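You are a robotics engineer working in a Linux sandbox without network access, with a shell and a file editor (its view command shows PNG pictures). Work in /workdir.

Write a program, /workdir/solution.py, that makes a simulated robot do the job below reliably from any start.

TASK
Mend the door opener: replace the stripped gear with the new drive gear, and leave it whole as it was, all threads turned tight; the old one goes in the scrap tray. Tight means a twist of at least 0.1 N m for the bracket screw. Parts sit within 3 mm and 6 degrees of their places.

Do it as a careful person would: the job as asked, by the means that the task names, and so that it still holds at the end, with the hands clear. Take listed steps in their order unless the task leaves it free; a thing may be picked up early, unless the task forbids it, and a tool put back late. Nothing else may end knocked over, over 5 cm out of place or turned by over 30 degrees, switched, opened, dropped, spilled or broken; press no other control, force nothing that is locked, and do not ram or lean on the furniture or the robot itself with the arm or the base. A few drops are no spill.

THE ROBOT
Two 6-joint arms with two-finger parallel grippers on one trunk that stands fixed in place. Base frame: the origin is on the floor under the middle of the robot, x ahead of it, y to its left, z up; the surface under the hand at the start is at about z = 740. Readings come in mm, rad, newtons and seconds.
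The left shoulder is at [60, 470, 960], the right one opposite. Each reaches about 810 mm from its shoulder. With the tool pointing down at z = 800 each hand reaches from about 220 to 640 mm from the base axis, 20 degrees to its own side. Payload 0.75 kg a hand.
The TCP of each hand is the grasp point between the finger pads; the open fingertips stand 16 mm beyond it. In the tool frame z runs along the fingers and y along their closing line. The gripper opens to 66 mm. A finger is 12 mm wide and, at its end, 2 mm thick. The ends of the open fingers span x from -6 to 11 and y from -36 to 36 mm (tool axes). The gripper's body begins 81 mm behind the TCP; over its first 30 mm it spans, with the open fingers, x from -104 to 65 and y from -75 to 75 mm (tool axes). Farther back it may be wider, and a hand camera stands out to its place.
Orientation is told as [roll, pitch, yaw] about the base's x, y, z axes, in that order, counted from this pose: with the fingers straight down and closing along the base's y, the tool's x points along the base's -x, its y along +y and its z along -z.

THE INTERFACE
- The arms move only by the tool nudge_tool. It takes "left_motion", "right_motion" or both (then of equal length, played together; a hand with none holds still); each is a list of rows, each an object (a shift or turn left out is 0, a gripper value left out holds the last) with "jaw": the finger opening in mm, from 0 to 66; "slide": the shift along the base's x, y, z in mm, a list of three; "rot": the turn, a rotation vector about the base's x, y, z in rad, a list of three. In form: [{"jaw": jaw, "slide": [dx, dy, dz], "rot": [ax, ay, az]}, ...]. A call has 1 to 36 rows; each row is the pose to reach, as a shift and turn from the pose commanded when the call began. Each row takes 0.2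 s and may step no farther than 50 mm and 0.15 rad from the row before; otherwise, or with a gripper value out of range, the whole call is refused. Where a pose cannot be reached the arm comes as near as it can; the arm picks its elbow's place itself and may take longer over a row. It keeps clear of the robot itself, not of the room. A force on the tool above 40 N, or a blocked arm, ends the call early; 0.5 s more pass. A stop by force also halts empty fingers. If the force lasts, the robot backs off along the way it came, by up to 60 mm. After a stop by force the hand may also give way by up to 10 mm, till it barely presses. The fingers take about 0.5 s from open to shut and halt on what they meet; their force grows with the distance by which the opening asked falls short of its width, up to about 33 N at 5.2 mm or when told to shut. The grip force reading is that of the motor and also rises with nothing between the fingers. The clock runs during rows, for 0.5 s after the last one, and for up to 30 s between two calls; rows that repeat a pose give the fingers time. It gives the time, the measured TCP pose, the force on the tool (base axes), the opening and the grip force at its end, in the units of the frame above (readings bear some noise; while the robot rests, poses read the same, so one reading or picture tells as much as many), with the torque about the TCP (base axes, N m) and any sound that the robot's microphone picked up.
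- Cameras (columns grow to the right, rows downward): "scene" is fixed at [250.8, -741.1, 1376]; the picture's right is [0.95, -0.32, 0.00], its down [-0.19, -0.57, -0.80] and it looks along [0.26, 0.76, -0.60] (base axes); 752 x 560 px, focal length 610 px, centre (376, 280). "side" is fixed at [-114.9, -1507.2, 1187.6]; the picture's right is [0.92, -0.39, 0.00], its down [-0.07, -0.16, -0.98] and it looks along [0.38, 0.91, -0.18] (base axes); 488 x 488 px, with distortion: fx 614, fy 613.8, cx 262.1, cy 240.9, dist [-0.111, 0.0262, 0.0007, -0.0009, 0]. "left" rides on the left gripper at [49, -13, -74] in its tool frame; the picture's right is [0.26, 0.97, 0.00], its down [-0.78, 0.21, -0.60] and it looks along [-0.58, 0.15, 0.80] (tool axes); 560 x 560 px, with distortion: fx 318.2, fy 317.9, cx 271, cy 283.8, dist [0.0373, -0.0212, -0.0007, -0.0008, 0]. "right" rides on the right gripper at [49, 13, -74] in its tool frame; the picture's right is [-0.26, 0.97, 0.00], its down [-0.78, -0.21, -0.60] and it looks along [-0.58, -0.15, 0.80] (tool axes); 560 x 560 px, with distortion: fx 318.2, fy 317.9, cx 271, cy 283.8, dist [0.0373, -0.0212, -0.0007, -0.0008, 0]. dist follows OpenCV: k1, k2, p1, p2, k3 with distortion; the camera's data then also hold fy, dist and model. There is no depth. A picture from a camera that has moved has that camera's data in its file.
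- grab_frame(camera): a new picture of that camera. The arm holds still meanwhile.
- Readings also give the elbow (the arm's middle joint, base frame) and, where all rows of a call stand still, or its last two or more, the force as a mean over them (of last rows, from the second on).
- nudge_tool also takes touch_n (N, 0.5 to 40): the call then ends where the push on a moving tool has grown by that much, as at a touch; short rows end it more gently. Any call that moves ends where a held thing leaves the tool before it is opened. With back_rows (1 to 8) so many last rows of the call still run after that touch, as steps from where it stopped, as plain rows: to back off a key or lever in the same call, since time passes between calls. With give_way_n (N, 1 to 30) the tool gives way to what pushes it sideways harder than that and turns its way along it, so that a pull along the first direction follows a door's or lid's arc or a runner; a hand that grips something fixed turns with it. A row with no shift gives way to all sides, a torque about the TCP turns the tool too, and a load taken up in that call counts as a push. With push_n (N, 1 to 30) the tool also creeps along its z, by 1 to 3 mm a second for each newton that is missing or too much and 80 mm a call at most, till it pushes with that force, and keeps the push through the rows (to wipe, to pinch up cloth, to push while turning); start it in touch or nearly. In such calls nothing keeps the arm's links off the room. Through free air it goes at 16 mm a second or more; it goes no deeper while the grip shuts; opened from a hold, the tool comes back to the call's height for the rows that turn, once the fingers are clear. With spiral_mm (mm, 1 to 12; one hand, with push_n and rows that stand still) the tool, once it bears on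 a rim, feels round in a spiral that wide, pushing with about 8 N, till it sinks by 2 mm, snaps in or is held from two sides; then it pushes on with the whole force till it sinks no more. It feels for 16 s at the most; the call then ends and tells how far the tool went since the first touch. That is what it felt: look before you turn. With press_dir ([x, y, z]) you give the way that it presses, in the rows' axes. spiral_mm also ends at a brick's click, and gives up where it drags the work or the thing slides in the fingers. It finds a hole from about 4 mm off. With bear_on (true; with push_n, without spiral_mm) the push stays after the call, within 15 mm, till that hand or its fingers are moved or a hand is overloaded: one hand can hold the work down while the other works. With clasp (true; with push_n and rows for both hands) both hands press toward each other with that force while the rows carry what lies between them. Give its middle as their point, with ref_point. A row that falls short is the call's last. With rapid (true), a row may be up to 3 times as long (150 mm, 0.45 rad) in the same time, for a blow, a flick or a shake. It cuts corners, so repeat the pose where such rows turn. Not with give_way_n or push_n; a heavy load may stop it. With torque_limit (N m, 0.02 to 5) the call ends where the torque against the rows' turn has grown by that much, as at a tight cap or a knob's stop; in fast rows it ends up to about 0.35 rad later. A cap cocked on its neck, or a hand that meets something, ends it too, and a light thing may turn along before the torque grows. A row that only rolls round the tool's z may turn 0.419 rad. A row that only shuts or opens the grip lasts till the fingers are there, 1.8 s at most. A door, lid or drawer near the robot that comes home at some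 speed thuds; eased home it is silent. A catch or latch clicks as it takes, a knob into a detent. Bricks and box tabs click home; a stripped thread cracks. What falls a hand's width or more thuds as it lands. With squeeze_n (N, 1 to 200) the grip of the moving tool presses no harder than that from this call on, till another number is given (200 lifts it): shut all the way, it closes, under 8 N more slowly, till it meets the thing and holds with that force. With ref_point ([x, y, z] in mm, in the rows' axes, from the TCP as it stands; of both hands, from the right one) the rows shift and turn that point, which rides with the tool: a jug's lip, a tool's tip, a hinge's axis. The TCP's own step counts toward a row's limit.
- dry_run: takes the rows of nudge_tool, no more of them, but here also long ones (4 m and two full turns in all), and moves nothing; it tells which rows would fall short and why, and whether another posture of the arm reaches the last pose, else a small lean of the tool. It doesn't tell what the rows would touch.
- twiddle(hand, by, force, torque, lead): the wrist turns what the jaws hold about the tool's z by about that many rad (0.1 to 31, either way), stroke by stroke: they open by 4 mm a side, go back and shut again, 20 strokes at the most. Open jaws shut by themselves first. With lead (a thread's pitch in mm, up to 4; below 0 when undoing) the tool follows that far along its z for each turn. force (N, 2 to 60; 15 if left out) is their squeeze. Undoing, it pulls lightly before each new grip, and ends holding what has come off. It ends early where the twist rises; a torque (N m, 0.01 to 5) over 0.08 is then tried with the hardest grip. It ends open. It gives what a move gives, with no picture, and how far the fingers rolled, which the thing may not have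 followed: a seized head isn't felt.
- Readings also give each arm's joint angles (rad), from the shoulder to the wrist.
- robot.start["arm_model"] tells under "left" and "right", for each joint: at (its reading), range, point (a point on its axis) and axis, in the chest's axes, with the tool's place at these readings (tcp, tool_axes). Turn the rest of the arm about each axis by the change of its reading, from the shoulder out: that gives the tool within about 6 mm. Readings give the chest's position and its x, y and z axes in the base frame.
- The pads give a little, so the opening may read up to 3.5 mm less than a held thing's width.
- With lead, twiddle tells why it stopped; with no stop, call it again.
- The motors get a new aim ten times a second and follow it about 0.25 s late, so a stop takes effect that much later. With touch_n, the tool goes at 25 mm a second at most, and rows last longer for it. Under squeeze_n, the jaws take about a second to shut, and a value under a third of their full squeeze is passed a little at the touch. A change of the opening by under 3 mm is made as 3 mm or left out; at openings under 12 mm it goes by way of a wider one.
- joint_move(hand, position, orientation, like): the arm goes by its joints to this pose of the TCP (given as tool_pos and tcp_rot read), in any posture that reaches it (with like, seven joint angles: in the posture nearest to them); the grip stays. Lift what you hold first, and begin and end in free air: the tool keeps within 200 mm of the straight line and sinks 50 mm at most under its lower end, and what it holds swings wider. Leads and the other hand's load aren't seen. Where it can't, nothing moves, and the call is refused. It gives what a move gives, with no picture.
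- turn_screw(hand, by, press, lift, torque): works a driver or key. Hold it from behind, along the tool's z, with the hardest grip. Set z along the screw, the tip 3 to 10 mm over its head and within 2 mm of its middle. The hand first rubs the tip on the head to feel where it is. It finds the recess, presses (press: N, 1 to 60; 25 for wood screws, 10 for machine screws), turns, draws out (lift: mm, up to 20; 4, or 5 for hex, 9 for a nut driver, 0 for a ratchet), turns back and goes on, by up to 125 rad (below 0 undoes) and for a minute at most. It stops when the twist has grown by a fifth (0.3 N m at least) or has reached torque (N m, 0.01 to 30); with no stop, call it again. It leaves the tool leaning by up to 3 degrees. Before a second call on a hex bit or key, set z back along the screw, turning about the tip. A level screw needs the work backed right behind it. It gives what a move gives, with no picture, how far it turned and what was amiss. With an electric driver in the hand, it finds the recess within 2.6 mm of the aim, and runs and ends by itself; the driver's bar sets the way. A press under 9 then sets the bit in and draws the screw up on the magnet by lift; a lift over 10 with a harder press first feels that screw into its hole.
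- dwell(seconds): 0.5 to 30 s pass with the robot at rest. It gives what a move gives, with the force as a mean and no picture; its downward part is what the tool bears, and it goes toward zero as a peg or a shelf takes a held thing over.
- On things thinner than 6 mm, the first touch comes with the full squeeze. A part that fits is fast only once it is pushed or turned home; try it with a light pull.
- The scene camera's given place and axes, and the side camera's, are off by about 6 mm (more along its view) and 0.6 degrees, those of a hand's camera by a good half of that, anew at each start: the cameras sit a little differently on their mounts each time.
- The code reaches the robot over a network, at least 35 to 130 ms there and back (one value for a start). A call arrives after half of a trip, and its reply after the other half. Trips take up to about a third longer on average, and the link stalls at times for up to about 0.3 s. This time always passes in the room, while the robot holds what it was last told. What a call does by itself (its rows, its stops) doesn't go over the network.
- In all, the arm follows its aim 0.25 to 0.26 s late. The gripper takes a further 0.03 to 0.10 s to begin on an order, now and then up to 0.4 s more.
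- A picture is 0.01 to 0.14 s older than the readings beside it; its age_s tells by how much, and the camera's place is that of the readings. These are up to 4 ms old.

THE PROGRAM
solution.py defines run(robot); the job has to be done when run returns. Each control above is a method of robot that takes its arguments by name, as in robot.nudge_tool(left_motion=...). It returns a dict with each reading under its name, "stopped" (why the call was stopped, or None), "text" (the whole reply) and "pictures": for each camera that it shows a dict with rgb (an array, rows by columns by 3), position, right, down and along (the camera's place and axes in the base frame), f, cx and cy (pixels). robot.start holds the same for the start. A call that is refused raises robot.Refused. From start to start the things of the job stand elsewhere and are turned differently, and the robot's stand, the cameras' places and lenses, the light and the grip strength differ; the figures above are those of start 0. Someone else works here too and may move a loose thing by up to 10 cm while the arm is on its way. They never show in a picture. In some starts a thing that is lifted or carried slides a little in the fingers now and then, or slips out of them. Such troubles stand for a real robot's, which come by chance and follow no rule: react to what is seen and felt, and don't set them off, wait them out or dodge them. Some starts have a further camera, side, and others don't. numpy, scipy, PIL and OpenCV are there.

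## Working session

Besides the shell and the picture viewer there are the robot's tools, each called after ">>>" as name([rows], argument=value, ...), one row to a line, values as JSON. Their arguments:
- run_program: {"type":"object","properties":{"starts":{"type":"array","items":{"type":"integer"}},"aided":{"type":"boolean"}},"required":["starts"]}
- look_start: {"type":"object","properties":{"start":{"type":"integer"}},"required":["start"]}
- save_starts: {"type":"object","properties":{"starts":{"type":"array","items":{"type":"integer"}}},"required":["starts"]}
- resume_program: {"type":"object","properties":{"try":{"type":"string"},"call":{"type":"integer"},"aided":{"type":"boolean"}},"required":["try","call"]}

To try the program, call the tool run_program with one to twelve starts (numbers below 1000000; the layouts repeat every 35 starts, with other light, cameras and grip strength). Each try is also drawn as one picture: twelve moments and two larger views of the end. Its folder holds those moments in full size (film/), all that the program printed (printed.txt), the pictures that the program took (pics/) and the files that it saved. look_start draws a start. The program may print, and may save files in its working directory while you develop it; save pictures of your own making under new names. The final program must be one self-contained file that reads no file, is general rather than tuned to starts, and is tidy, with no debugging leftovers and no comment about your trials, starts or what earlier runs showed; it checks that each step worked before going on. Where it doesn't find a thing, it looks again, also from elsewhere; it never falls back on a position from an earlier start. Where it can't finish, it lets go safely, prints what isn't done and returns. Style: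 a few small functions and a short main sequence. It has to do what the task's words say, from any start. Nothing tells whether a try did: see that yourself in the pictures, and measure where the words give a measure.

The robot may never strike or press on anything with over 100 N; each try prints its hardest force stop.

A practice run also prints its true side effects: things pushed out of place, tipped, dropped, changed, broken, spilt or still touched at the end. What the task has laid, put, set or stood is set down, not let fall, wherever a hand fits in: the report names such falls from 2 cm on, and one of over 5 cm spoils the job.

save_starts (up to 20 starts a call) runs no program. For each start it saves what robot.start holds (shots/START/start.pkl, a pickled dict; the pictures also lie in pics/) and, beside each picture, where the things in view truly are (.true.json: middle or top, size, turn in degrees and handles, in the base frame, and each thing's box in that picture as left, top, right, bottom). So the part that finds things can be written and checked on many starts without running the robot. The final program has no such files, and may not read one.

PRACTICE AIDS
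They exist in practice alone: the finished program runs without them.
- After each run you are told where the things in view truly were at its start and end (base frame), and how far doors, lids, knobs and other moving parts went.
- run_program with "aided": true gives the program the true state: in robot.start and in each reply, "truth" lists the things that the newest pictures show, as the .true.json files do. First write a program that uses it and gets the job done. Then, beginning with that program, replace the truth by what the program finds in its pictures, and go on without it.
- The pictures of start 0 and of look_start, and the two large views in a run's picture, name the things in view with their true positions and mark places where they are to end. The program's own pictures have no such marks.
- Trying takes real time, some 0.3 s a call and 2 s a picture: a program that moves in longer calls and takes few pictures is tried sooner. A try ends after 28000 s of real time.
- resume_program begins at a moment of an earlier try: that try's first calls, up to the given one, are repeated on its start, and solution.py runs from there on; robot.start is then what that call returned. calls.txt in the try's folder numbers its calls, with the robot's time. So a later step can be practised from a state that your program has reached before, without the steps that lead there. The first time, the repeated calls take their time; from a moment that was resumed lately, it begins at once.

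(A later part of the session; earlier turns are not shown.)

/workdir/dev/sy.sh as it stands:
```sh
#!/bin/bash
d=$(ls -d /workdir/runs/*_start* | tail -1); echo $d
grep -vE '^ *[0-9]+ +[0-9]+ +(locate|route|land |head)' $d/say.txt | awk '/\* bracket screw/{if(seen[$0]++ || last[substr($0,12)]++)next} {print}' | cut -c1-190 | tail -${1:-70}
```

```bash
cd /workdir/dev; ./sy.sh 60
```

```text
/workdir/runs/120_start206
 531   872 at hole [-4.89 -4.01  8.97] [-144.77   40.18] 0.22
 551   897 closer [236.22 196.22 742.12] 0.8452886 (array([225.37, 185.37, 745.4 ]), np.float64(-135.00000000000006)) 0.85143137
 551   897 screw trip 334.95 left angle 77.92 tilts [ 0.   40.11] twists -1.30 0.44
 557   906 screw [225.37 185.37 745.4 ] [-135.     77.92] 0.50
 563   914     landed [-0.83  0.03  1.01] [ 0.1 -1.3  2.2] 4
 564   915 pinched [-0.96  0.15  0.49] [ 0.34  0.2  -0.44] 0.0 [-0.9  0.   2.3]
 565   917 MISSED the screw is not in the hand
 577   941 at hole [-2.3  -5.71  8.97] [-115.74   40.1 ] 0.21
 606   978 closer [261.5  -22.28 742.12] 0.8435815 (array([278.33, -18.3 , 745.4 ]), np.float64(14.999999999999998)) 0.8497406
 606   978 screw trip 183.54 right angle 77.92 tilts [ 0.   40.11] twists 2.28 -1.49
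 612   989 screw [278.33 -18.3  745.4 ] [15.   77.92] 0.50
 617   996     landed [-0.86 -0.33 -0.16] [-1.3 -1.3  5.6] 3
 618   997 pinched [-0.94 -0.18 -0.26] [-0.   -0.04  0.39] 9.5 [-0.8 -1.4  5.3]
 628  1019    * bracket screw [399.0, -49.0, 834.0] -67.00 39
 637  1030     landed [ 0.96  0.78 -2.2 ] [-1.9 -1.8  2.2] 8
 639  1031    * bracket screw [399.0, -46.0, 822.0] -68.00 38
 640  1049    seek [-0.29  0.41  3.12] [4.7 5.7 9.1]  None
 645  1053    * bracket screw [398.0, -45.0, 820.0] -73.00 49
 673  1085 ## height right None
 677  1089 at hole [-6.51  5.29  8.93] [142.01  40.3 ] 0.70
 677  1089 screw trip 43.19 right angle 17.38 tilts [22.92 17.38] twists 1.42 -0.00
 681  1096 screw [392.59 -50.05 824.42] [142.2   40.33] 0.69
 686  1103     landed [ 0.04 -0.37  0.27] [-5.3 -9.2  0.2] 3
 687  1104 pinched [-0.05 -0.28  0.45] [-0.68  0.35  0.51] 9.5 [-4.4 -8.1  0. ]
 691  1112    * bracket screw [402.0, -46.0, 844.0] -153.00 8
 702  1126     landed [-0.18 -1.28 -4.4 ] [-1.3 -2.5  2.8] 10
 704  1127    * bracket screw [401.0, -49.0, 821.0] -153.00 9
 705  1145    seek [-0.71  0.62 -0.34] [-0.2 -4.2  7.2]  None
 710  1150    * bracket screw [400.0, -48.0, 817.0] -153.00 0
 722  1162 ## height right 6.00
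 747  1193 ## height left None
 753  1199 at hole [-6.15  3.62  8.96] [151.8   40.21] 0.15
 838  1298 ## height left None
 844  1303 at hole [-6.11  3.87  8.96] [149.81  40.21] 0.15
 881  1353 closer [217.2  110.   742.12] 0.8451454 (array([234.55, 110.  , 745.4 ]), np.float64(0.0)) 0.82294846
 881  1353 screw trip 123.54 left angle 60.73 tilts [17.19 40.11] twists 0.98 -0.90
 887  1362 screw [232.55 110.   745.4 ] [ 0.   77.92] 0.8274788
 893  1370     landed [ 0.06  0.17 -0.01] [ 0.  -1.3  2.3] 4
 894  1371 pinched [-0.23  0.58 -0.54] [ 0.37 -0.33 -0.4 ] 9.5 [-1.   0.4  3.3]
 902  1384    * bracket screw [403.0, 65.0, 841.0] -16.00 21
 908  1392     landed [-1.24  1.34 -5.15] [-1.2  0.5  1.9] 5
 910  1393    * bracket screw [400.0, 66.0, 819.0] -14.00 22
 911  1410    seek [-0.06  6.21 -0.12] [6.2 1.5 7.1]  None
 916  1415    * bracket screw [400.0, 68.0, 817.0] -11.00 1
 923  1424 Traceback (most recent call last):
  File "solution.py", line 1874, in run
    extra(bench)
    ~~~~~^^^^^^^
  File "solution.py", line 1761, in extra
    height = head_height(*visit(bench, name))
  File "solution.py", line 1277, in head_height
    view = arm.view()
  File "solution.py", line 556, in view
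    self.picture, where = self.bench.picture(self.name), self.bench.opener.T
                          ~~~~~~~~~~~~~~~~~~^^^^^^^^^^^
  File "solution.py", line 1756, in picture
    raise Failed('long enough')
<run_path>.Failed: long enough

 923  1424 ## FAILED in 9
```

```bash
cd /workdir/dev; grep -h 'spot on shaft bracket' ../runs/114_start206/say.txt; cat ../runs/{092,093,095,098,102,103}_*/say.txt 2>/dev/null | grep 'spot on shaft bracket' | awk '{print $NF}' | sort -n | awk '{a[NR]=$1} END{print NR; for(i=1;i<=12;i++) printf a[i]" "; print a[int(NR/2)]}'; grep -hE 'spot bracket|find bracket|aslant|in hand bracket|MISSED|DROPPED|pinched' ../runs/114_start206/say.txt | sed -n '/DROPPED/,$p' | cut -c1-200; for s in 200 201 202 204; do echo; echo $s;  grep -hE 'spot bracket|find bracket|aslant|in hand bracket|MISSED|DROPPED|pinched|STOPPED|GAVE|choose' ../runs/114_start$s/say.txt | sed -n '/DROPPED/,$p' | cut -c1-190 | head -16; done
```

```text
 312   505 spot on shaft bracket [-0.11  1.17  0.18] [-0.4   0.16  0.8 ] 0.90
 500   836 spot on shaft bracket [ 0.2  -0.54  0.55] [-0.18  0.05  0.91] 0.51
122
0.80 0.82 0.82 0.82 0.82 0.82 0.83 0.83 0.84 0.84 0.84 0.84 0.87
 444   740 DROPPED bracket at [-22.19  24.65 154.93] [('bearing bracket', array([-131.,   50.,    7.]), 179), ('bracket screw', array([-170.,  112.,    4.]), 78), ('bracket screw', array([-127.,  -16.
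 446   741 MISSED the left arm was stopped on its way
 452   751 spot bracket [ -6.41 -92.65  -7.69] [-0.69  0.06 11.54] 1.00
 452   751 aslant bracket [265.71  47.58 749.72] 0.80 1.00
 459   764 spot bracket [-0.49  1.34  0.58] [-0.88 -0.09  0.07] 1.00
 459   764 aslant bracket [265.21  49.48 750.58] 1.14 1.00
 467   773 pinched bracket [-0.04 -0.06  0.25] 39.8 [ 1.7 -2.5  0. ]
 476   789 in hand bracket [-0.71  0.07  0.41] [ 0.05 -0.99 -0.06] 0.53 at [401.28   1.76 872.18] 39.8
 484   799 in hand bracket [ 0.02 -0.05 -0.02] [-0.01 -0.05  0.06] 0.53 at [397.86   1.69 878.83] 39.8

200
 447   729 DROPPED bracket at [  27.74 -311.17  232.17] [('bearing bracket', array([   2., -340.,    6.]), 0), ('bracket screw', array([  33., -292.,    7.]), 68), ('bracket screw', array([ 
 449   730 MISSED the right arm was stopped on its way
 457   742 spot bracket [0.33 0.14 0.03] [ 0.06  0.03 -1.65] 0.22
 457   742 aslant bracket [ 379.73 -439.79  754.69] 13.46 0.29
 459   744 find bracket [ 312.21 -455.5   780.57] 0.46
 465   752 find bracket [ 340.63 -405.51  740.52] 0.94
 468   758 choose bracket right cost 195.45 tilt 20.05 [ 341. -406.  740.] -2.28 -8 [344. -78. 812.] 0.56 25
 473   769 STOPPED stopped in row 4 (right hand): the force on the tool passed its limit at 49 N (the readings are from after the stop); the commanded pose is now the measured one [ 354.14 -
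 474   770 MISSED the right arm was stopped on its way
 480   780 choose bracket right cost 195.45 tilt 20.05 [ 341. -406.  740.] -2.28 -8 [344. -78. 812.] 0.56 25
 484   790 STOPPED stopped in row 4 (right hand): the force on the tool passed its limit at 53 N (the readings are from after the stop); the commanded pose is now the measured one [ 354.63 -
 485   791 MISSED the right arm was stopped on its way
 491   801 choose bracket right cost 195.45 tilt 20.05 [ 341. -406.  740.] -2.28 -8 [344. -78. 812.] 0.56 25
 496   812 STOPPED stopped in row 4 (right hand): the force on the tool passed its limit at 53 N (the readings are from after the stop); the commanded pose is now the measured one [ 352.73 -
 497   813 MISSED the right arm was stopped on its way
 503   823 choose bracket right cost 195.45 tilt 20.05 [ 341. -406.  740.] -2.28 -8 [344. -78. 812.] 0.56 25

201
 456   753 DROPPED bracket at [-49.49 -28.75 153.07] [('bearing bracket', array([-85., -62.,  25.]), 2), ('bracket screw', array([-94.,  -6.,  17.]), 2), ('bracket screw', array([ -97., -122
 458   754 MISSED the left arm was stopped on its way
 464   764 spot bracket [57.39 38.66 -2.08] [ -0.2   -0.64 -17.33] 0.79
 464   764 aslant bracket [374.7  -19.06 758.64] 6.38 0.83
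 467   769 choose bracket right cost 192.79 tilt 20.05 [376. -18. 755.] 0.87 -1 [455.  27. 812.] 0.74 25
 473   782 spot bracket [0.14 0.35 3.5 ] [ 0.31 -0.26  1.33] 0.86
 473   782 aslant bracket [376.85 -18.17 758.01] 1.28 0.88
 479   791 pinched bracket [4.67 1.14 4.91] 39.7 [-2.  -1.8  5.4]
 509   871 STOPPED stopped in row 1 (right hand): the force on the tool passed its limit at 40 N (the readings are from after the stop); the commanded pose is now the measured one [375.7  -1
 511   874 MISSED the bracket does not come up
 514   880 choose bracket right cost 205.56 tilt 20.05 [376. -17. 758.] 0.89 -3 [455.  27. 812.] 0.74 21
 518   887 spot bracket [5.16 4.06 1.05] [ 0.2  -0.46  0.45] 0.93
 523   895 STOPPED stopped in row 2 (right hand): the force on the tool passed its limit at 40 N (the readings are from after the stop); the commanded pose is now the measured one [383.73 -1
 525   898 pinched bracket [5.51 0.9  9.24] 39.7 [-1.  -3.9  7.4]
 553   975 STOPPED stopped in row 1 (right hand): the force on the tool passed its limit at 49 N (the readings are from after the stop); the commanded pose is now the measured one [382.11  -
 555   978 MISSED the bracket does not come up

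202
 500   829 DROPPED bracket at [  -2.45 -443.7   152.22] [('bearing bracket', array([ -26., -466.,    9.]), 6), ('bracket screw', array([  26., -494.,    8.]), 41), ('bracket screw', array([ 
 502   830 MISSED the right arm was stopped on its way
 508   839 spot bracket [-19.93 -27.75 -20.75] [ 0.89  0.45 -3.15] 0.81
 508   839 aslant bracket [ 333.13 -511.34  739.41] 5.21 0.95
 516   852 choose bracket right cost 6.21 tilt 0.00 [ 333. -511.  739.] -0.24 40 [354. -42. 812.] 0.60 30
 524   866 spot bracket [-1.9   2.71  3.14] [-0.06 -0.59  0.63] 0.92
 524   866 aslant bracket [ 330.77 -508.41  742.8 ] 6.08 0.90
 526   870 STOPPED stopped in row 6 (right hand): the force on the tool passed its limit at 48 N (the readings are from after the stop); the commanded pose is now the measured one [ 334.64 -
 528   872 STOPPED stopped in row 2 (right hand): the force on the tool passed its limit at 49 N (the readings are from after the stop); the commanded pose is now the measured one [ 336.33 -
 530   874 STOPPED stopped in row 2 (right hand): the force on the tool passed its limit at 59 N (the readings are from after the stop); the commanded pose is now the measured one [ 337.06 -
 532   876 STOPPED stopped in row 2 (right hand): the force on the tool passed its limit at 40 N (the readings are from after the stop); the commanded pose is now the measured one [ 345.37 -
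 534   879 pinched bracket [13.54 -4.68 17.34] 0.0 [0.6 0.1 0.3]
 536   882 MISSED the bracket was not gripped well
 544   897 choose bracket right cost 1.80 tilt 0.00 [ 331. -509.  743.] -0.31 28 [354. -42. 812.] 0.60 25
 553   913 spot bracket [-10.36 -19.93  -3.67] [  0.43   0.34 -11.23] 0.78
 553   913 MISSED the bracket has moved

204
 467   791 DROPPED bracket at [ -3.01   2.26 161.87] [('bearing bracket', array([23., 51., 57.]), 54), ('bracket screw', array([ 20., 105.,  43.]), 23), ('bracket screw', array([ 77., -63., 
 469   792 MISSED the left arm was stopped on its way
 477   800 aslant bracket [401.72   4.   847.8 ] 26.22 0.22
 483   811 spot bracket [ 31.3  -17.4    0.71] [  0.29  -0.01 -10.99] 0.31
 483   811 aslant bracket [299.84 108.83 758.3 ] 25.20 0.33
 485   812 find bracket [434.22  28.29 830.03] 0.60
 488   819 find bracket [445.14  44.71 768.77] 0.54
 491   824 find bracket [464.39 115.87 744.27] 0.38
 494   829 find bracket [440.37  27.32 747.72] 0.50
 496   831 find bracket [434.21  27.96 829.66] 0.56
 499   834 find bracket [445.55  45.14 768.46] 0.50
 502   840 find bracket [415.75  34.46 786.46] 0.46
 505   845 find bracket [447.09  46.15 767.9 ] 0.47
 507   846 find bracket [434.39  27.84 829.62] 0.64
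 510   849 choose bracket left cost 221.35 tilt 4.01 [434.  28. 822.] -0.72 34 [403.   5. 812.] -0.65 29
 514   856 spot bracket [ 1.49 13.11 -1.8 ] [ 0.01 -0.2   0.61] 0.61
```

```bash
cd /workdir/dev; ls; wc -l p/*.py; cat p/f_carry.py
```

```text
a.png
b.png
ba0.py
ba1.py
core.py
core_old.py
d118
d118b
dr.sh
e1.py
e10.py
e11.py
e12.py
e13.py
e14.py
e15.py
e16.py
e17.py
e18.py
e19.py
e2.py
e20.py
e21.py
e22.py
e3.py
e30.py
e31.py
e32.py
e4.py
e40.py
e41.py
e42.py
e5.py
e6.py
e7.py
e8.py
e9.py
e_.py
ed.py
f0.py
f1.py
f2.py
final_058.py
final_096.py
final_099.py
final_103.py
final_106.py
fits.pkl
fs.py
g1.py
g10.py
g11.py
g12.py
g13.py
g14.py
g15.py
g16.py
g17.py
g18.py
g19.py
g2.py
g20.py
g21.py
g22.py
g23.py
g24.py
g25.py
g26.py
g27.py
g28.py
g3.py
g4.py
g5.py
g6.py
g7.py
g8.py
g9.py
h1.py
h10.py
h2.py
h3.py
h4.py
h5.py
h6.py
h7.py
h8.py
h9.py
harness.py
hist.py
hov.pkl
i1.py
i2.py
i3.py
i4.py
i5.py
i6.py
i7.py
j1.py
j2.py
j3.py
j4.py
j5.py
j6.py
j7.py
j8.py
j9.py
k1.py
k2.py
kin.py
la.py
land.npy
last.py
lg.py
lint.py
loc.npy
m1.py
m2.py
m3.py
m4.py
m5.py
m6.py
m7.py
mk.py
mp.py
nt.py
p
p_050
p_052
p_057
p_061
p_068
p_078
p_080
p_081
p_083
p_087
p_092
p_093
p_095
p_096
p_099
p_103
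p_106
plot.py
pp.py
q1.py
q10.py
q11.py
q12.py
q2.py
q3.py
q4.py
q5.py
q6.py
q7.py
q8.py
q9.py
r1.pkl
r1.py
r2.py
r3.py
r4.py
r5.py
r6.pkl
r6.py
r7.py
r8.pkl
r8.py
r9.py
s1.png
s2.png
s3.png
s_a.py
s_b.py
s_c.py
s_d.py
s_e.py
s_f.py
s_g.py
s_h.py
sid.py
sl.py
sm.py
sw.py
sy.sh
t1.py
t2.py
t3.py
t4.py
t5.py
t6.py
t7.py
t8.py
t9.py
tl.sh
tool.py
tr.py
u1.py
u2.py
u3.py
util.py
v2.py
v3.py
vis.py
vw.py
x.py
x1.py
x2.py
x20.py
x21.py
x30.py
x31.py
x32.py
x_all.py
x_fall.py
x_ins.py
x_look.py
x_out.py
x_replay.py
x_scatter.py
x_stand.py
x_sw.py
xg.py
xj.py
xlib.py
xs.py
  319 p/a_vision.py
  110 p/b_things.py
  363 p/c_arm.py
  160 p/d_bench.py
   88 p/e_move.py
  195 p/f_carry.py
   88 p/g_screws.py
  115 p/g_tipped.py
  200 p/h_driver.py
  116 p/harness.py
   92 p/y_main.py
   10 p/z_run.py
 1856 total
# ---------------------------------------------------------------- moving a part

SHAFT_TOP, LEDGES = 114.5, (0, 18, 50, 82)
SHIFTS = [(0, 0, 0), (0, 0, 0), (1.5, 0, 0), (-1.5, 0, 0), (0, 1.5, 0), (0, -1.5, 0)]


def spot_aslant(view, part, near, least):
    T, good = part.aslant(view, near)
    say('aslant', part.name, T[:3, 3], np.degrees(lean(T)), good)  #D
    if good > least:
        part.T = T
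    return good > least


def spot(arm, part):
    """Look for the part close to where it should be, and note its place. Tells whether it was seen."""
    view, bench = arm.view(), arm.bench
    if bench.on_shaft(part.T):
        T, good = part.fit(view, part.T, (2, 2, 3), (.01, .01), (5, 3, 2, 2))
        say('spot on shaft', part.name, gap_to(part.T, T)[:3], np.degrees(gap_to(part.T, T)[3:]), good); tell(bench, part.name)  #D
        return view.located and good > .45 and norm(gap_to(part.T, T)[:3]) < 4
    T, good = part.search(view, part.T[2, 3], part.T, 130)
    say('spot', part.name, gap_to(part.T, T)[:3], np.degrees(gap_to(part.T, T)[3:]), good); tell(bench, part.name)  #D
    if good > .48:
        part.T = flat(T) if lean(T) < .12 else T
    return part.fell and spot_aslant(view, part, flat(T), max(good + .12, .6)) or good > .48


def confirm(arm, thing):
    """Make sure that a thing is still about where it was. If not, find it and start over."""
    was = thing.T
    if not spot(arm, thing):
        if not arm.bench.on_shaft(was):
            arm.bench.find(thing)
        raise Missed(f'the {thing.name} is not where it was')
    if norm((thing.T - was)[:3, 3]) > 20 or abs(lean(thing.T) - lean(was)) > .15:
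        raise Missed(f'the {thing.name} has moved')


def let_go(arm, place):
    part = arm.load
    arm.jaw(min(part.width + 20, 64))
    arm.load, part.T, part.fell, part.askew = None, place, False, False
    arm.go(arm.over(arm.true(), 40), 12, free=False)


def take(arm, part, grip, start):
    """Pinch the part and lift it clear."""
    arm.jaw(min(part.width + 24, 64), 1)
    arm.travel(arm.over(start @ grip, 40))
    confirm(arm, part)
    start = spun(part.T, heading(start[:, 0])) if part.round else part.T
    arm.settle(arm.over(start @ grip), 2)
    arm.go(raised(start @ grip, 2), 8)
    arm.settle(start @ grip, 1.3)
    arm.jaw(0, 3, squeeze_n=200)
    say('pinched', part.name, gap_to(start @ grip, arm.true())[:3], arm.get('finger_gap'), arm.get('ft_force'))  #D
    arm.load, part.grip, part.held, part.places, part.T = part, grip, inv(arm.true()) @ start, [start], None
    part.held[1, 3] = 0
    if abs(arm.get('finger_gap') - part.width) > 3.2:
        let_go(arm, start)
        raise Missed(f'the {part.name} was not gripped well')
    if not arm.ease(raised(arm.over(start @ grip), 4), 1):
        arm.ease(start @ grip, -1)
        let_go(arm, start)
        raise Stuck(f'the {part.name} does not come up')


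def in_hand(arm, part):
    """Note how the part sits in the fingers, in which it may have slid down or swung. Gives the view."""
    view, tool, best = arm.view(of_load=True), arm.true(), (None, 0.)
    axes = turn(UP * heading(np.cross(tool[:3, 1], UP)))
    for swing, slide in itertools.product((0, .15, -.15, .4, -.4), (0, 6, 12)):
        guess = tool @ pose(UP * slide) @ about(PINCH, [0, swing, 0]) @ part.held
        best = best_fit([best, part.fit(view, guess, (3, .7, 3), (.01, .07), axes=axes, height=max(part.pinch, 4))])
        if best[1] > .75:
            break
    T, good = best if best[1] else (tool @ part.held, 0.)  #D
    say('in hand', part.name, gap_to(part.held, inv(tool) @ T)[:3], np.degrees(gap_to(part.held, inv(tool) @ T)[3:]), good, 'at', T[:3, 3], arm.get('finger_gap')); tell(arm.bench, part.name)  #D
    arm.check_grip()
    if best[1] > .45:
        part.held = inv(tool) @ best[0]
    part.askew = best[1] < .45 or lean(part.grip @ part.held) > .22
    return view


def peek(arm, goal, base):
    """Look past the load at the thing that it is to go on. Gives the goal as seen from there."""
    def fault(T):
        view = arm.masked(T, part)
        return norm(T - above) / 400 - view.shows(lay(view, base.edges, was)[1]).mean() - min(arm.room(T), 15) / 30

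    part, was = arm.load, base.T
    above = raised(arm.over(goal @ part.grip), base.standoff)
    poses = [above @ pose((x, y, 0)) for x in (0, 30, 70, 110) for y in (-110, -80, -55, 55, 80, 110)]
    arm.travel(sorted(poses, key=fault)[part.misses % 4])
    say('peek', (inv(above) @ arm.true())[:3, 3], fault(arm.true()))  #D
    if base is arm.bench.opener:
        arm.view()
    else:
        confirm(arm, base)
    return pose((base.T - was)[:3, 3] * [1, 1, 0]) @ goal


def bring(arm, part, goal):
    """Hold the part over the goal. Gives the pose that the hand has when the part is there."""
    bench, hand = arm.bench, goal @ part.grip
    arm.travel(arm.over(hand))
    part.places.insert(0, goal)
    if not in_hand(arm, part).sharp and bench.on_shaft(goal):
        peek(arm, goal, bench.opener)
        arm.travel(arm.over(hand))
        in_hand(arm, part)
    hand = pose((goal - hand @ part.held)[:3, 3]) @ hand if part.round or part.askew else goal @ inv(part.held)
    arm.settle(arm.over(hand), 2)
    return hand


def slide_on(arm, part, hand):
    """Slide the part down the shaft and press it home. Tells whether it is there."""
    bench, snaps = arm.bench, part is arm.bench.cap
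    bench.heard = ''
    if part.askew:
        return False
    arm.land(part.held[:3, 3], apply(bench.opener.T, UP * SHAFT_TOP) + SHIFTS[part.misses % 6], 5, 4)
    if arm.seek(hand) > 12:
        return False
    if snaps:
        in_hand(arm, part)
    if not part.askew:
        arm.press(hand, 25 if snaps else 7)
    return 'snap' in bench.heard or not snaps


def set_down(arm, part, hand):
    arm.ease(hand, -1, rocks=0)
    arm.press(raised(hand, -8), 7)
    return True


def put(arm, part, goal):
    """Bring the held part over the goal, lower it until it rests, and let go."""
    hand = bring(arm, part, goal)
    down = (slide_on if arm.bench.on_shaft(goal) else set_down)(arm, part, hand)
    say('pressed', gap_to(hand, arm.true())[:3], arm.get('ft_force')); tell(arm.bench, part.name)  #D
    if not down or arm.true()[2, 3] > hand[2, 3] + 9:
        arm.go(arm.over(hand), 8, free=False)
        in_hand(arm, part)
        raise Missed(f'the {part.name} does not go down')
    let_go(arm, goal)
    confirm(arm, part)


def move(bench, part, goal):
    """Move a part to the goal, which may lie on a loose thing, in one trip or more."""
    for _ in range(3):
        arm, grip, start, end = choose(bench, part, goal)
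        if start is not None:
            take(arm, part, grip, start)
        put(arm, part, peek(arm, end, bench.under(end)) if bench.under(end) else end)
        if norm((end - goal)[:3, 3]) < 1:
            return
    raise Failed(f'the {part.name} could not be moved')


def track(arm, part):
    """Find a part that has fallen: in its place, caught aslant on the shaft, or wherever it has come to lie."""
    bench, part.fell = arm.bench, True
    top = raised(bench.opener.T, SHAFT_TOP - 8)
    for place in part.places:
        shaft = bench.on_shaft(place)
        part.T = bench.seat(part) if shaft else place
        arm.travel(arm.over(level((top if shaft else place)[:3, 3], heading(place[:, 0])) @ part.grip, 40))
        if spot(arm, part) or shaft and spot_aslant(arm.view(), part, top, .6):
            return
    bench.find(part, heights=LEDGES)


def recover(bench):
    """After a miss: see where a lost load has gone, and fit the working arm to the opener afresh."""
    arm = bench.working
    part = arm.load
    if part:
        part.misses += 1
    if part and not arm.holds():
        arm.load = None
        arm.jaw(20)
        arm.go(raised(arm.true(), 25), free=False)
        arm.jaw(64)
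        if part is bench.driver:
            part.T = bench.block.T @ HOLSTER
        elif part is not bench.screw:
            track(arm, part)
    if bench.opener.T is not None and not (arm.load and part.misses % 2):
        orient(bench, arm)
```

```bash
cd /workdir/dev; cat p/b_things.py; cat p/y_main.py; cat p/z_run.py
```

```text
# ---------------------------------------------------------------- the things
# Each frame has its origin in the middle of the thing's underside; the opener's lies under its shaft.

PLATE = np.vstack([
    line((-60.3, -90, 18), (-60.3, 200, 18), (-1, 0, 0), BLUE, 2),
    line((-60, -90.1, 18), (105, -90.1, 18), (0, -1, 0), BLUE, 2, 4),
    line((-60, 200.9, 18), (105, 200.9, 18), (0, 1, 0), BLUE, 2, 4),
    line((105.1, -90, 48.7), (105.1, 120, 48.7), (1, 0, 0), BLUE),
    line((-75.5, -105, 13), (-75.5, 216, 13), (-1, 0, 0), WOOD, 0, 6),
    line((-75, -105.4, 13), (119, -105.4, 13), (0, -1, 0), WOOD, 0, 6),
    line((-75, 216.3, 13), (119, 216.3, 13), (0, 1, 0), WOOD, 0, 6)])
BRACKET = oblong(20, 72, 3.5, BLUE, 3.5, step=2)
BRACKET = BRACKET[abs(BRACKET[:, 1]) > 43]
POSTS = np.vstack([ring(3, 71, -LIGHT, n=12, at=(0, y)) for y in (-58, 58)])
SCREWS = {'left': (0, 58, 77.5), 'right': (0, -58, 77.5)}
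HEAD = ring(5.4, 0, -BLUE, n=16)
FITTINGS = np.vstack([ring(13, 85, -BLUE), *(placed(HEAD, pose(p)) for p in SCREWS.values())])
HOLE = ring(4.5, 0, -LIGHT, n=16)
PINCH = np.array([2., 0, 10])
HOLSTER = pose((0, -60, 5))


class Thing:
    """What a thing looks like, how it is held, and where it is."""
    grain, bridge, turns, phases, sure, shown, play = .1, 6, 2, (0,), .6, .5, .14
    detail, standoff, ends_alike, other_edges, other_colours, twin = None, 15, False, (), (), None
    T, held, misses, searches, fell, askew = None, None, 0, 0, False, False

    def __init__(self, name, size, edges, colour, mark, **more):
        self.name, self.edges, self.colour, self.mark = name, edges, colour, np.array(mark)
        x, y, z = np.array(size) / [2, 2, 1]
        self.patch, self.height, self.boxes, self.round = size[:2], z, [(-x, -y, 0, x, y, z)], x == y
        corners = list(itertools.product((-x, x), (-y, y), (0, z)))
        self.hull = turned((x, 0), (x, z / 2), (x / 2, z)) if self.round else corners
        self.bulk = np.array([(a * x, b * y, 0) for a in (-1, 0, 1) for b in (-1, -.5, 0, .5, 1)
                              if not self.round or a * a + b * b < 1.3])
        self.__dict__.update(more)

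    def fit(self, view, T, shift, tilt, reaches=(10, 7, 5, 3, 2, 2), axes=np.eye(3), height=0):
        """The pose near T that fits best, and how well. Shift and tilt are the doubts along and about the axes."""
        edges, grain = self.detail if self.detail and max(shift) < 5 else (self.edges, self.grain)
        view, axes = view.coarser(T[:3, 3], grain), np.kron(np.eye(2), axes)
        doubt = axes @ spread(*shift, *tilt, .1) @ axes.T
        found, good, _ = best_fit(fit(view, E, T @ level((0, 0, 0), phase), apply(T, UP * height), doubt, None, reaches)
                                  for E in (edges, *self.other_edges) for phase in self.phases)
        if self.round:
            found = found @ level((0, 0, 0), -heading((inv(T) @ found)[:, 0]))
        return found, good * min(1, view.shows(lay(view, edges, found)[1]).mean() / self.shown)

    def guesses(self, view, z):
        """Poses at the height z that the patches of the thing's colour suggest."""
        for patch in itertools.chain(*(view.patches(colour, z + self.mark[2], self.patch, self.bridge)
                                       for colour in (self.colour, *self.other_colours))):
            for yaw in np.linspace(0, 2 * np.pi, 1 if self.round else self.turns, endpoint=False):
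                T = patch @ level((0, 0, 0), yaw) @ pose(-self.mark)
                yield T if self.round else level(sweep(view, self.edges, T, 21, count=1)[0][:3, 3], heading(T[:, 0]))

    def search(self, view, z=TABLE, near=None, radius=np.inf):
        """The best fit of the thing, upright at the height z. Its twin, which looks much the same, is left out."""
        if self.twin and self.twin.T is not None:
            view = view.without(apply(self.twin.T, self.twin.hull))
        guesses = [T for T in self.guesses(view, z) if near is None or norm((T - near)[:2, 3]) < radius]
        if near is not None:
            guesses = [T for T in guesses if self.round or T[:2, 0] @ near[:2, 0] > 0]
            guesses += [pose((x, y, 0)) @ near for x, y in ((0, 0), (18, 18), (18, -18), (-18, 18), (-18, -18))]
        fits = [self.fit(view, T, (20, 20, 6), (.02, .02)) for T in guesses]
        if fits and self.ends_alike:
            fits.append(self.fit(view, best_fit(fits)[0] @ level((0, 0, 0), np.pi), (20, 20, 6), (.02, .02)))
        return best_fit(fits)

    def aslant(self, view, near):
        """The best fit of the thing, tilted any way, about the level pose near."""
        tilts = [np.zeros(3), *.4 * ring(1, 0, LIGHT, n=8)[:, :3]]
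        T, _ = best_fit(self.fit(view, near @ pose(R=turn(tilt)), (8, 8, 12), (.15, .15)) for tilt in tilts)
        return self.fit(view, T, (4, 4, 8), (.15, .15))

    def grips(self):
        """Poses of the hand in the frame of the thing: tilted more and more about the closing line."""
        ways = [(0, 1)] if self.round else [(side * np.pi / 2, sign) for side in (-1, 1) for sign in (-1, 1)]
        return [pose(UP * max(self.pinch, 4 if self.fell else -9), pointing(yaw, sign * tilt)) @ pose(-PINCH)
                for yaw, sign in ways for tilt in np.arange(0, .75 if self.round else .36, .07)]


def make_things():
    bore = ring(6.3, 30, -LIGHT, n=12)
    gear = dict(mark=(0, 0, 12), grain=1.5, seat=34, pinch=22, width=28.4,
                detail=(np.vstack([bore, ring(28.2, 13.5, -LIGHT, n=32)]), .6))
    holes = [ring(3.2, 70, -LIGHT, n=8, at=(0, y)) for y in (5, 55)]
    return dict(
        opener=Thing('opener', (40, 144, 0), np.vstack([PLATE, placed(BRACKET, pose(UP * 72))]), blue, (0, 0, 77),
                     bridge=70, sure=.5,
                     boxes=[(-76, -106, 0, 119, 217, 20), (98, -90, 0, 108, 200, 50), (0, 85, 0, 90, 200, 92),
                            (-55, 95, 0, -5, 195, 55), (-22, -72, 0, 22, 72, 82), (-25, -25, 0, 25, 25, 119)]),
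        cap=Thing('shaft cap', (25, 25, 17), ring(11.45, 17, RED, 17), red, (0, 0, 12),
                  grain=.5, seat=102, pinch=11, width=22.4),
        sprocket=Thing('sprocket', (48, 48, 17), toothed(20, 25.7, 12, 4, DARK, 4), grey, (0, 0, 3),
                       other_edges=[toothed(20, 25.7, 12, 4, STEEL, 4)], other_colours=[steel],
                       grain=.6, phases=(0, .13, .26, .39), seat=85, pinch=11.5, width=22.4),
        bracket=Thing('bracket', (40, 144, 14), BRACKET, blue, (0, 0, 5),
                      grain=.4, bridge=30, play=.02, seat=72, pinch=-1, width=39.8,
                      detail=(np.vstack([BRACKET, ring(12.9, 12.3, -BLUE, n=48)]), .4)),
        screw=Thing('screw', (11, 11, 18), None, steel, (0, 0, 0), width=10.8, tried=[]),
        old=Thing('stripped gear', (71, 71, 30), ring(34, 13, WOOD, 13, 48), cream, **gear),
        new=Thing('new gear', (71, 71, 30), np.vstack([bore, ring(34, 13, WHITE, 13, 48)]), white, **gear),
        tray=Thing('scrap tray', (110, 130, 28), oblong(55, 65, 28, RED, 28, 14), red, (0, 0, 20), grain=1.5, turns=1,
                   shown=.4, standoff=130),
        block=Thing('screwdriver block', (70, 162, 70), np.vstack([oblong(35, 81, 70, PALE, 0, 3), *holes]), yellow,
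                    (0, -60, 197), patch=(34, 34), turns=24, grain=1, sure=.7, shown=.9, ends_alike=True),
        driver=Thing('screwdriver', (44, 44, 207), None, yellow, (0, 0, 195), width=24, play=.1, patch=(207, 44),
                     bulk=np.outer(np.arange(0, 200, 20), UP), hull=turned((10, 97), (16, 110), (16, 135))))
# ---------------------------------------------------------------- the job

def park(bench, part, *riders):
    move(bench, part, resting_place(bench, part, *riders))


def scrap(bench, part):
    move(bench, part, level([*bench.tray.T[:2, 3], TABLE + 4]))


def take_off_bracket(bench):
    """Park the bracket. If its screws still hold it, undo them further."""
    try:
        park(bench, bench.bracket)
    except Stuck:
        for name in SCREWS:
            spin(bench, name, -1)
        raise


def refit(bench, part):
    move(bench, part, bench.seat(part))


def refit_bracket(bench):
    """Seat the bracket, and once more if a screw has tipped over instead of finding its post."""
    refit(bench, bench.bracket)
    if any(head_height(*visit(bench, name)) is None for name in SCREWS):
        refit(bench, bench.bracket)


def go_home(bench):
    for arm in bench.arms:
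        arm.travel_alone(arm.home)


def lay_down(bench):
    """Lower the load, if there is one, to a bare place and let go. The screwdriver is laid nearly flat."""
    arm = bench.holder()
    if arm:
        part = arm.load
        _, place = stance(arm, part, part.grip, bare_place(bench, part), True)
        if part is bench.driver:
            place = spun(place, heading(place[:3, 3] - arm.shoulder)) @ pose((-100, 0, 0), turn([0, 1.3, 0]))
        hand = place @ inv(part.held)
        arm.travel(arm.over(hand))
        set_down(arm, part, hand)
        let_go(arm, place)


def attempt(bench, action, *arguments):
    """Do one step, and start it over after a miss."""
    for tries_left in range(6, -1, -1):
        try:
            if tries_left < 6:
                recover(bench)
            return action(bench, *arguments)
        except (Missed, bench.robot.Refused) as trouble:
            say('MISSED', trouble)  #D
            if not tries_left:
                raise Failed(trouble) from trouble
            print(f'Trying again: {trouble}.')


def give_up(bench):
    """Put away what is held, and take the hands clear."""
    has_driver = any(arm.load is bench.driver for arm in bench.arms)
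    for action in [return_driver] * has_driver + [lay_down, go_home]:
        try:
            attempt(bench, action)
        except Failed as trouble:
            print(f'While clearing up: {trouble}.')


def plan(bench):
    return [('find the things', survey),
            ('take off the cap', park, bench.cap),
            ('take off the sprocket', park, bench.sprocket, bench.bracket),
            ('undo the left screw', spin, 'left', -1),
            ('undo the right screw', spin, 'right', -1),
            ('take off the bracket', take_off_bracket),
            ('put the stripped gear in the tray', scrap, bench.old),
            ('fit the new gear', refit, bench.new),
            ('put the bracket back', refit_bracket),
            ('run in the right screw', spin, 'right', 1),
            ('run in the left screw', spin, 'left', 1),
            ('tighten the right screw', tighten, 'right'),
            ('tighten the left screw', tighten, 'left'),
            ('put the screwdriver back', return_driver),
            ('put the sprocket back', refit, bench.sprocket),
            ('put the cap back', refit, bench.cap),
            ('clear the hands', go_home)]
def run(robot):
    bench = Bench(robot)
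    steps = plan(bench)
    for done, (_, action, *arguments) in enumerate(steps):
        try:
            attempt(bench, action, *arguments)
        except Failed as trouble:
            print(f'Stopped: {trouble}. Not done:', ', '.join(text for text, *_ in steps[done:]))
            return give_up(bench)
    print('The new gear is in, and the opener is whole again.')
```

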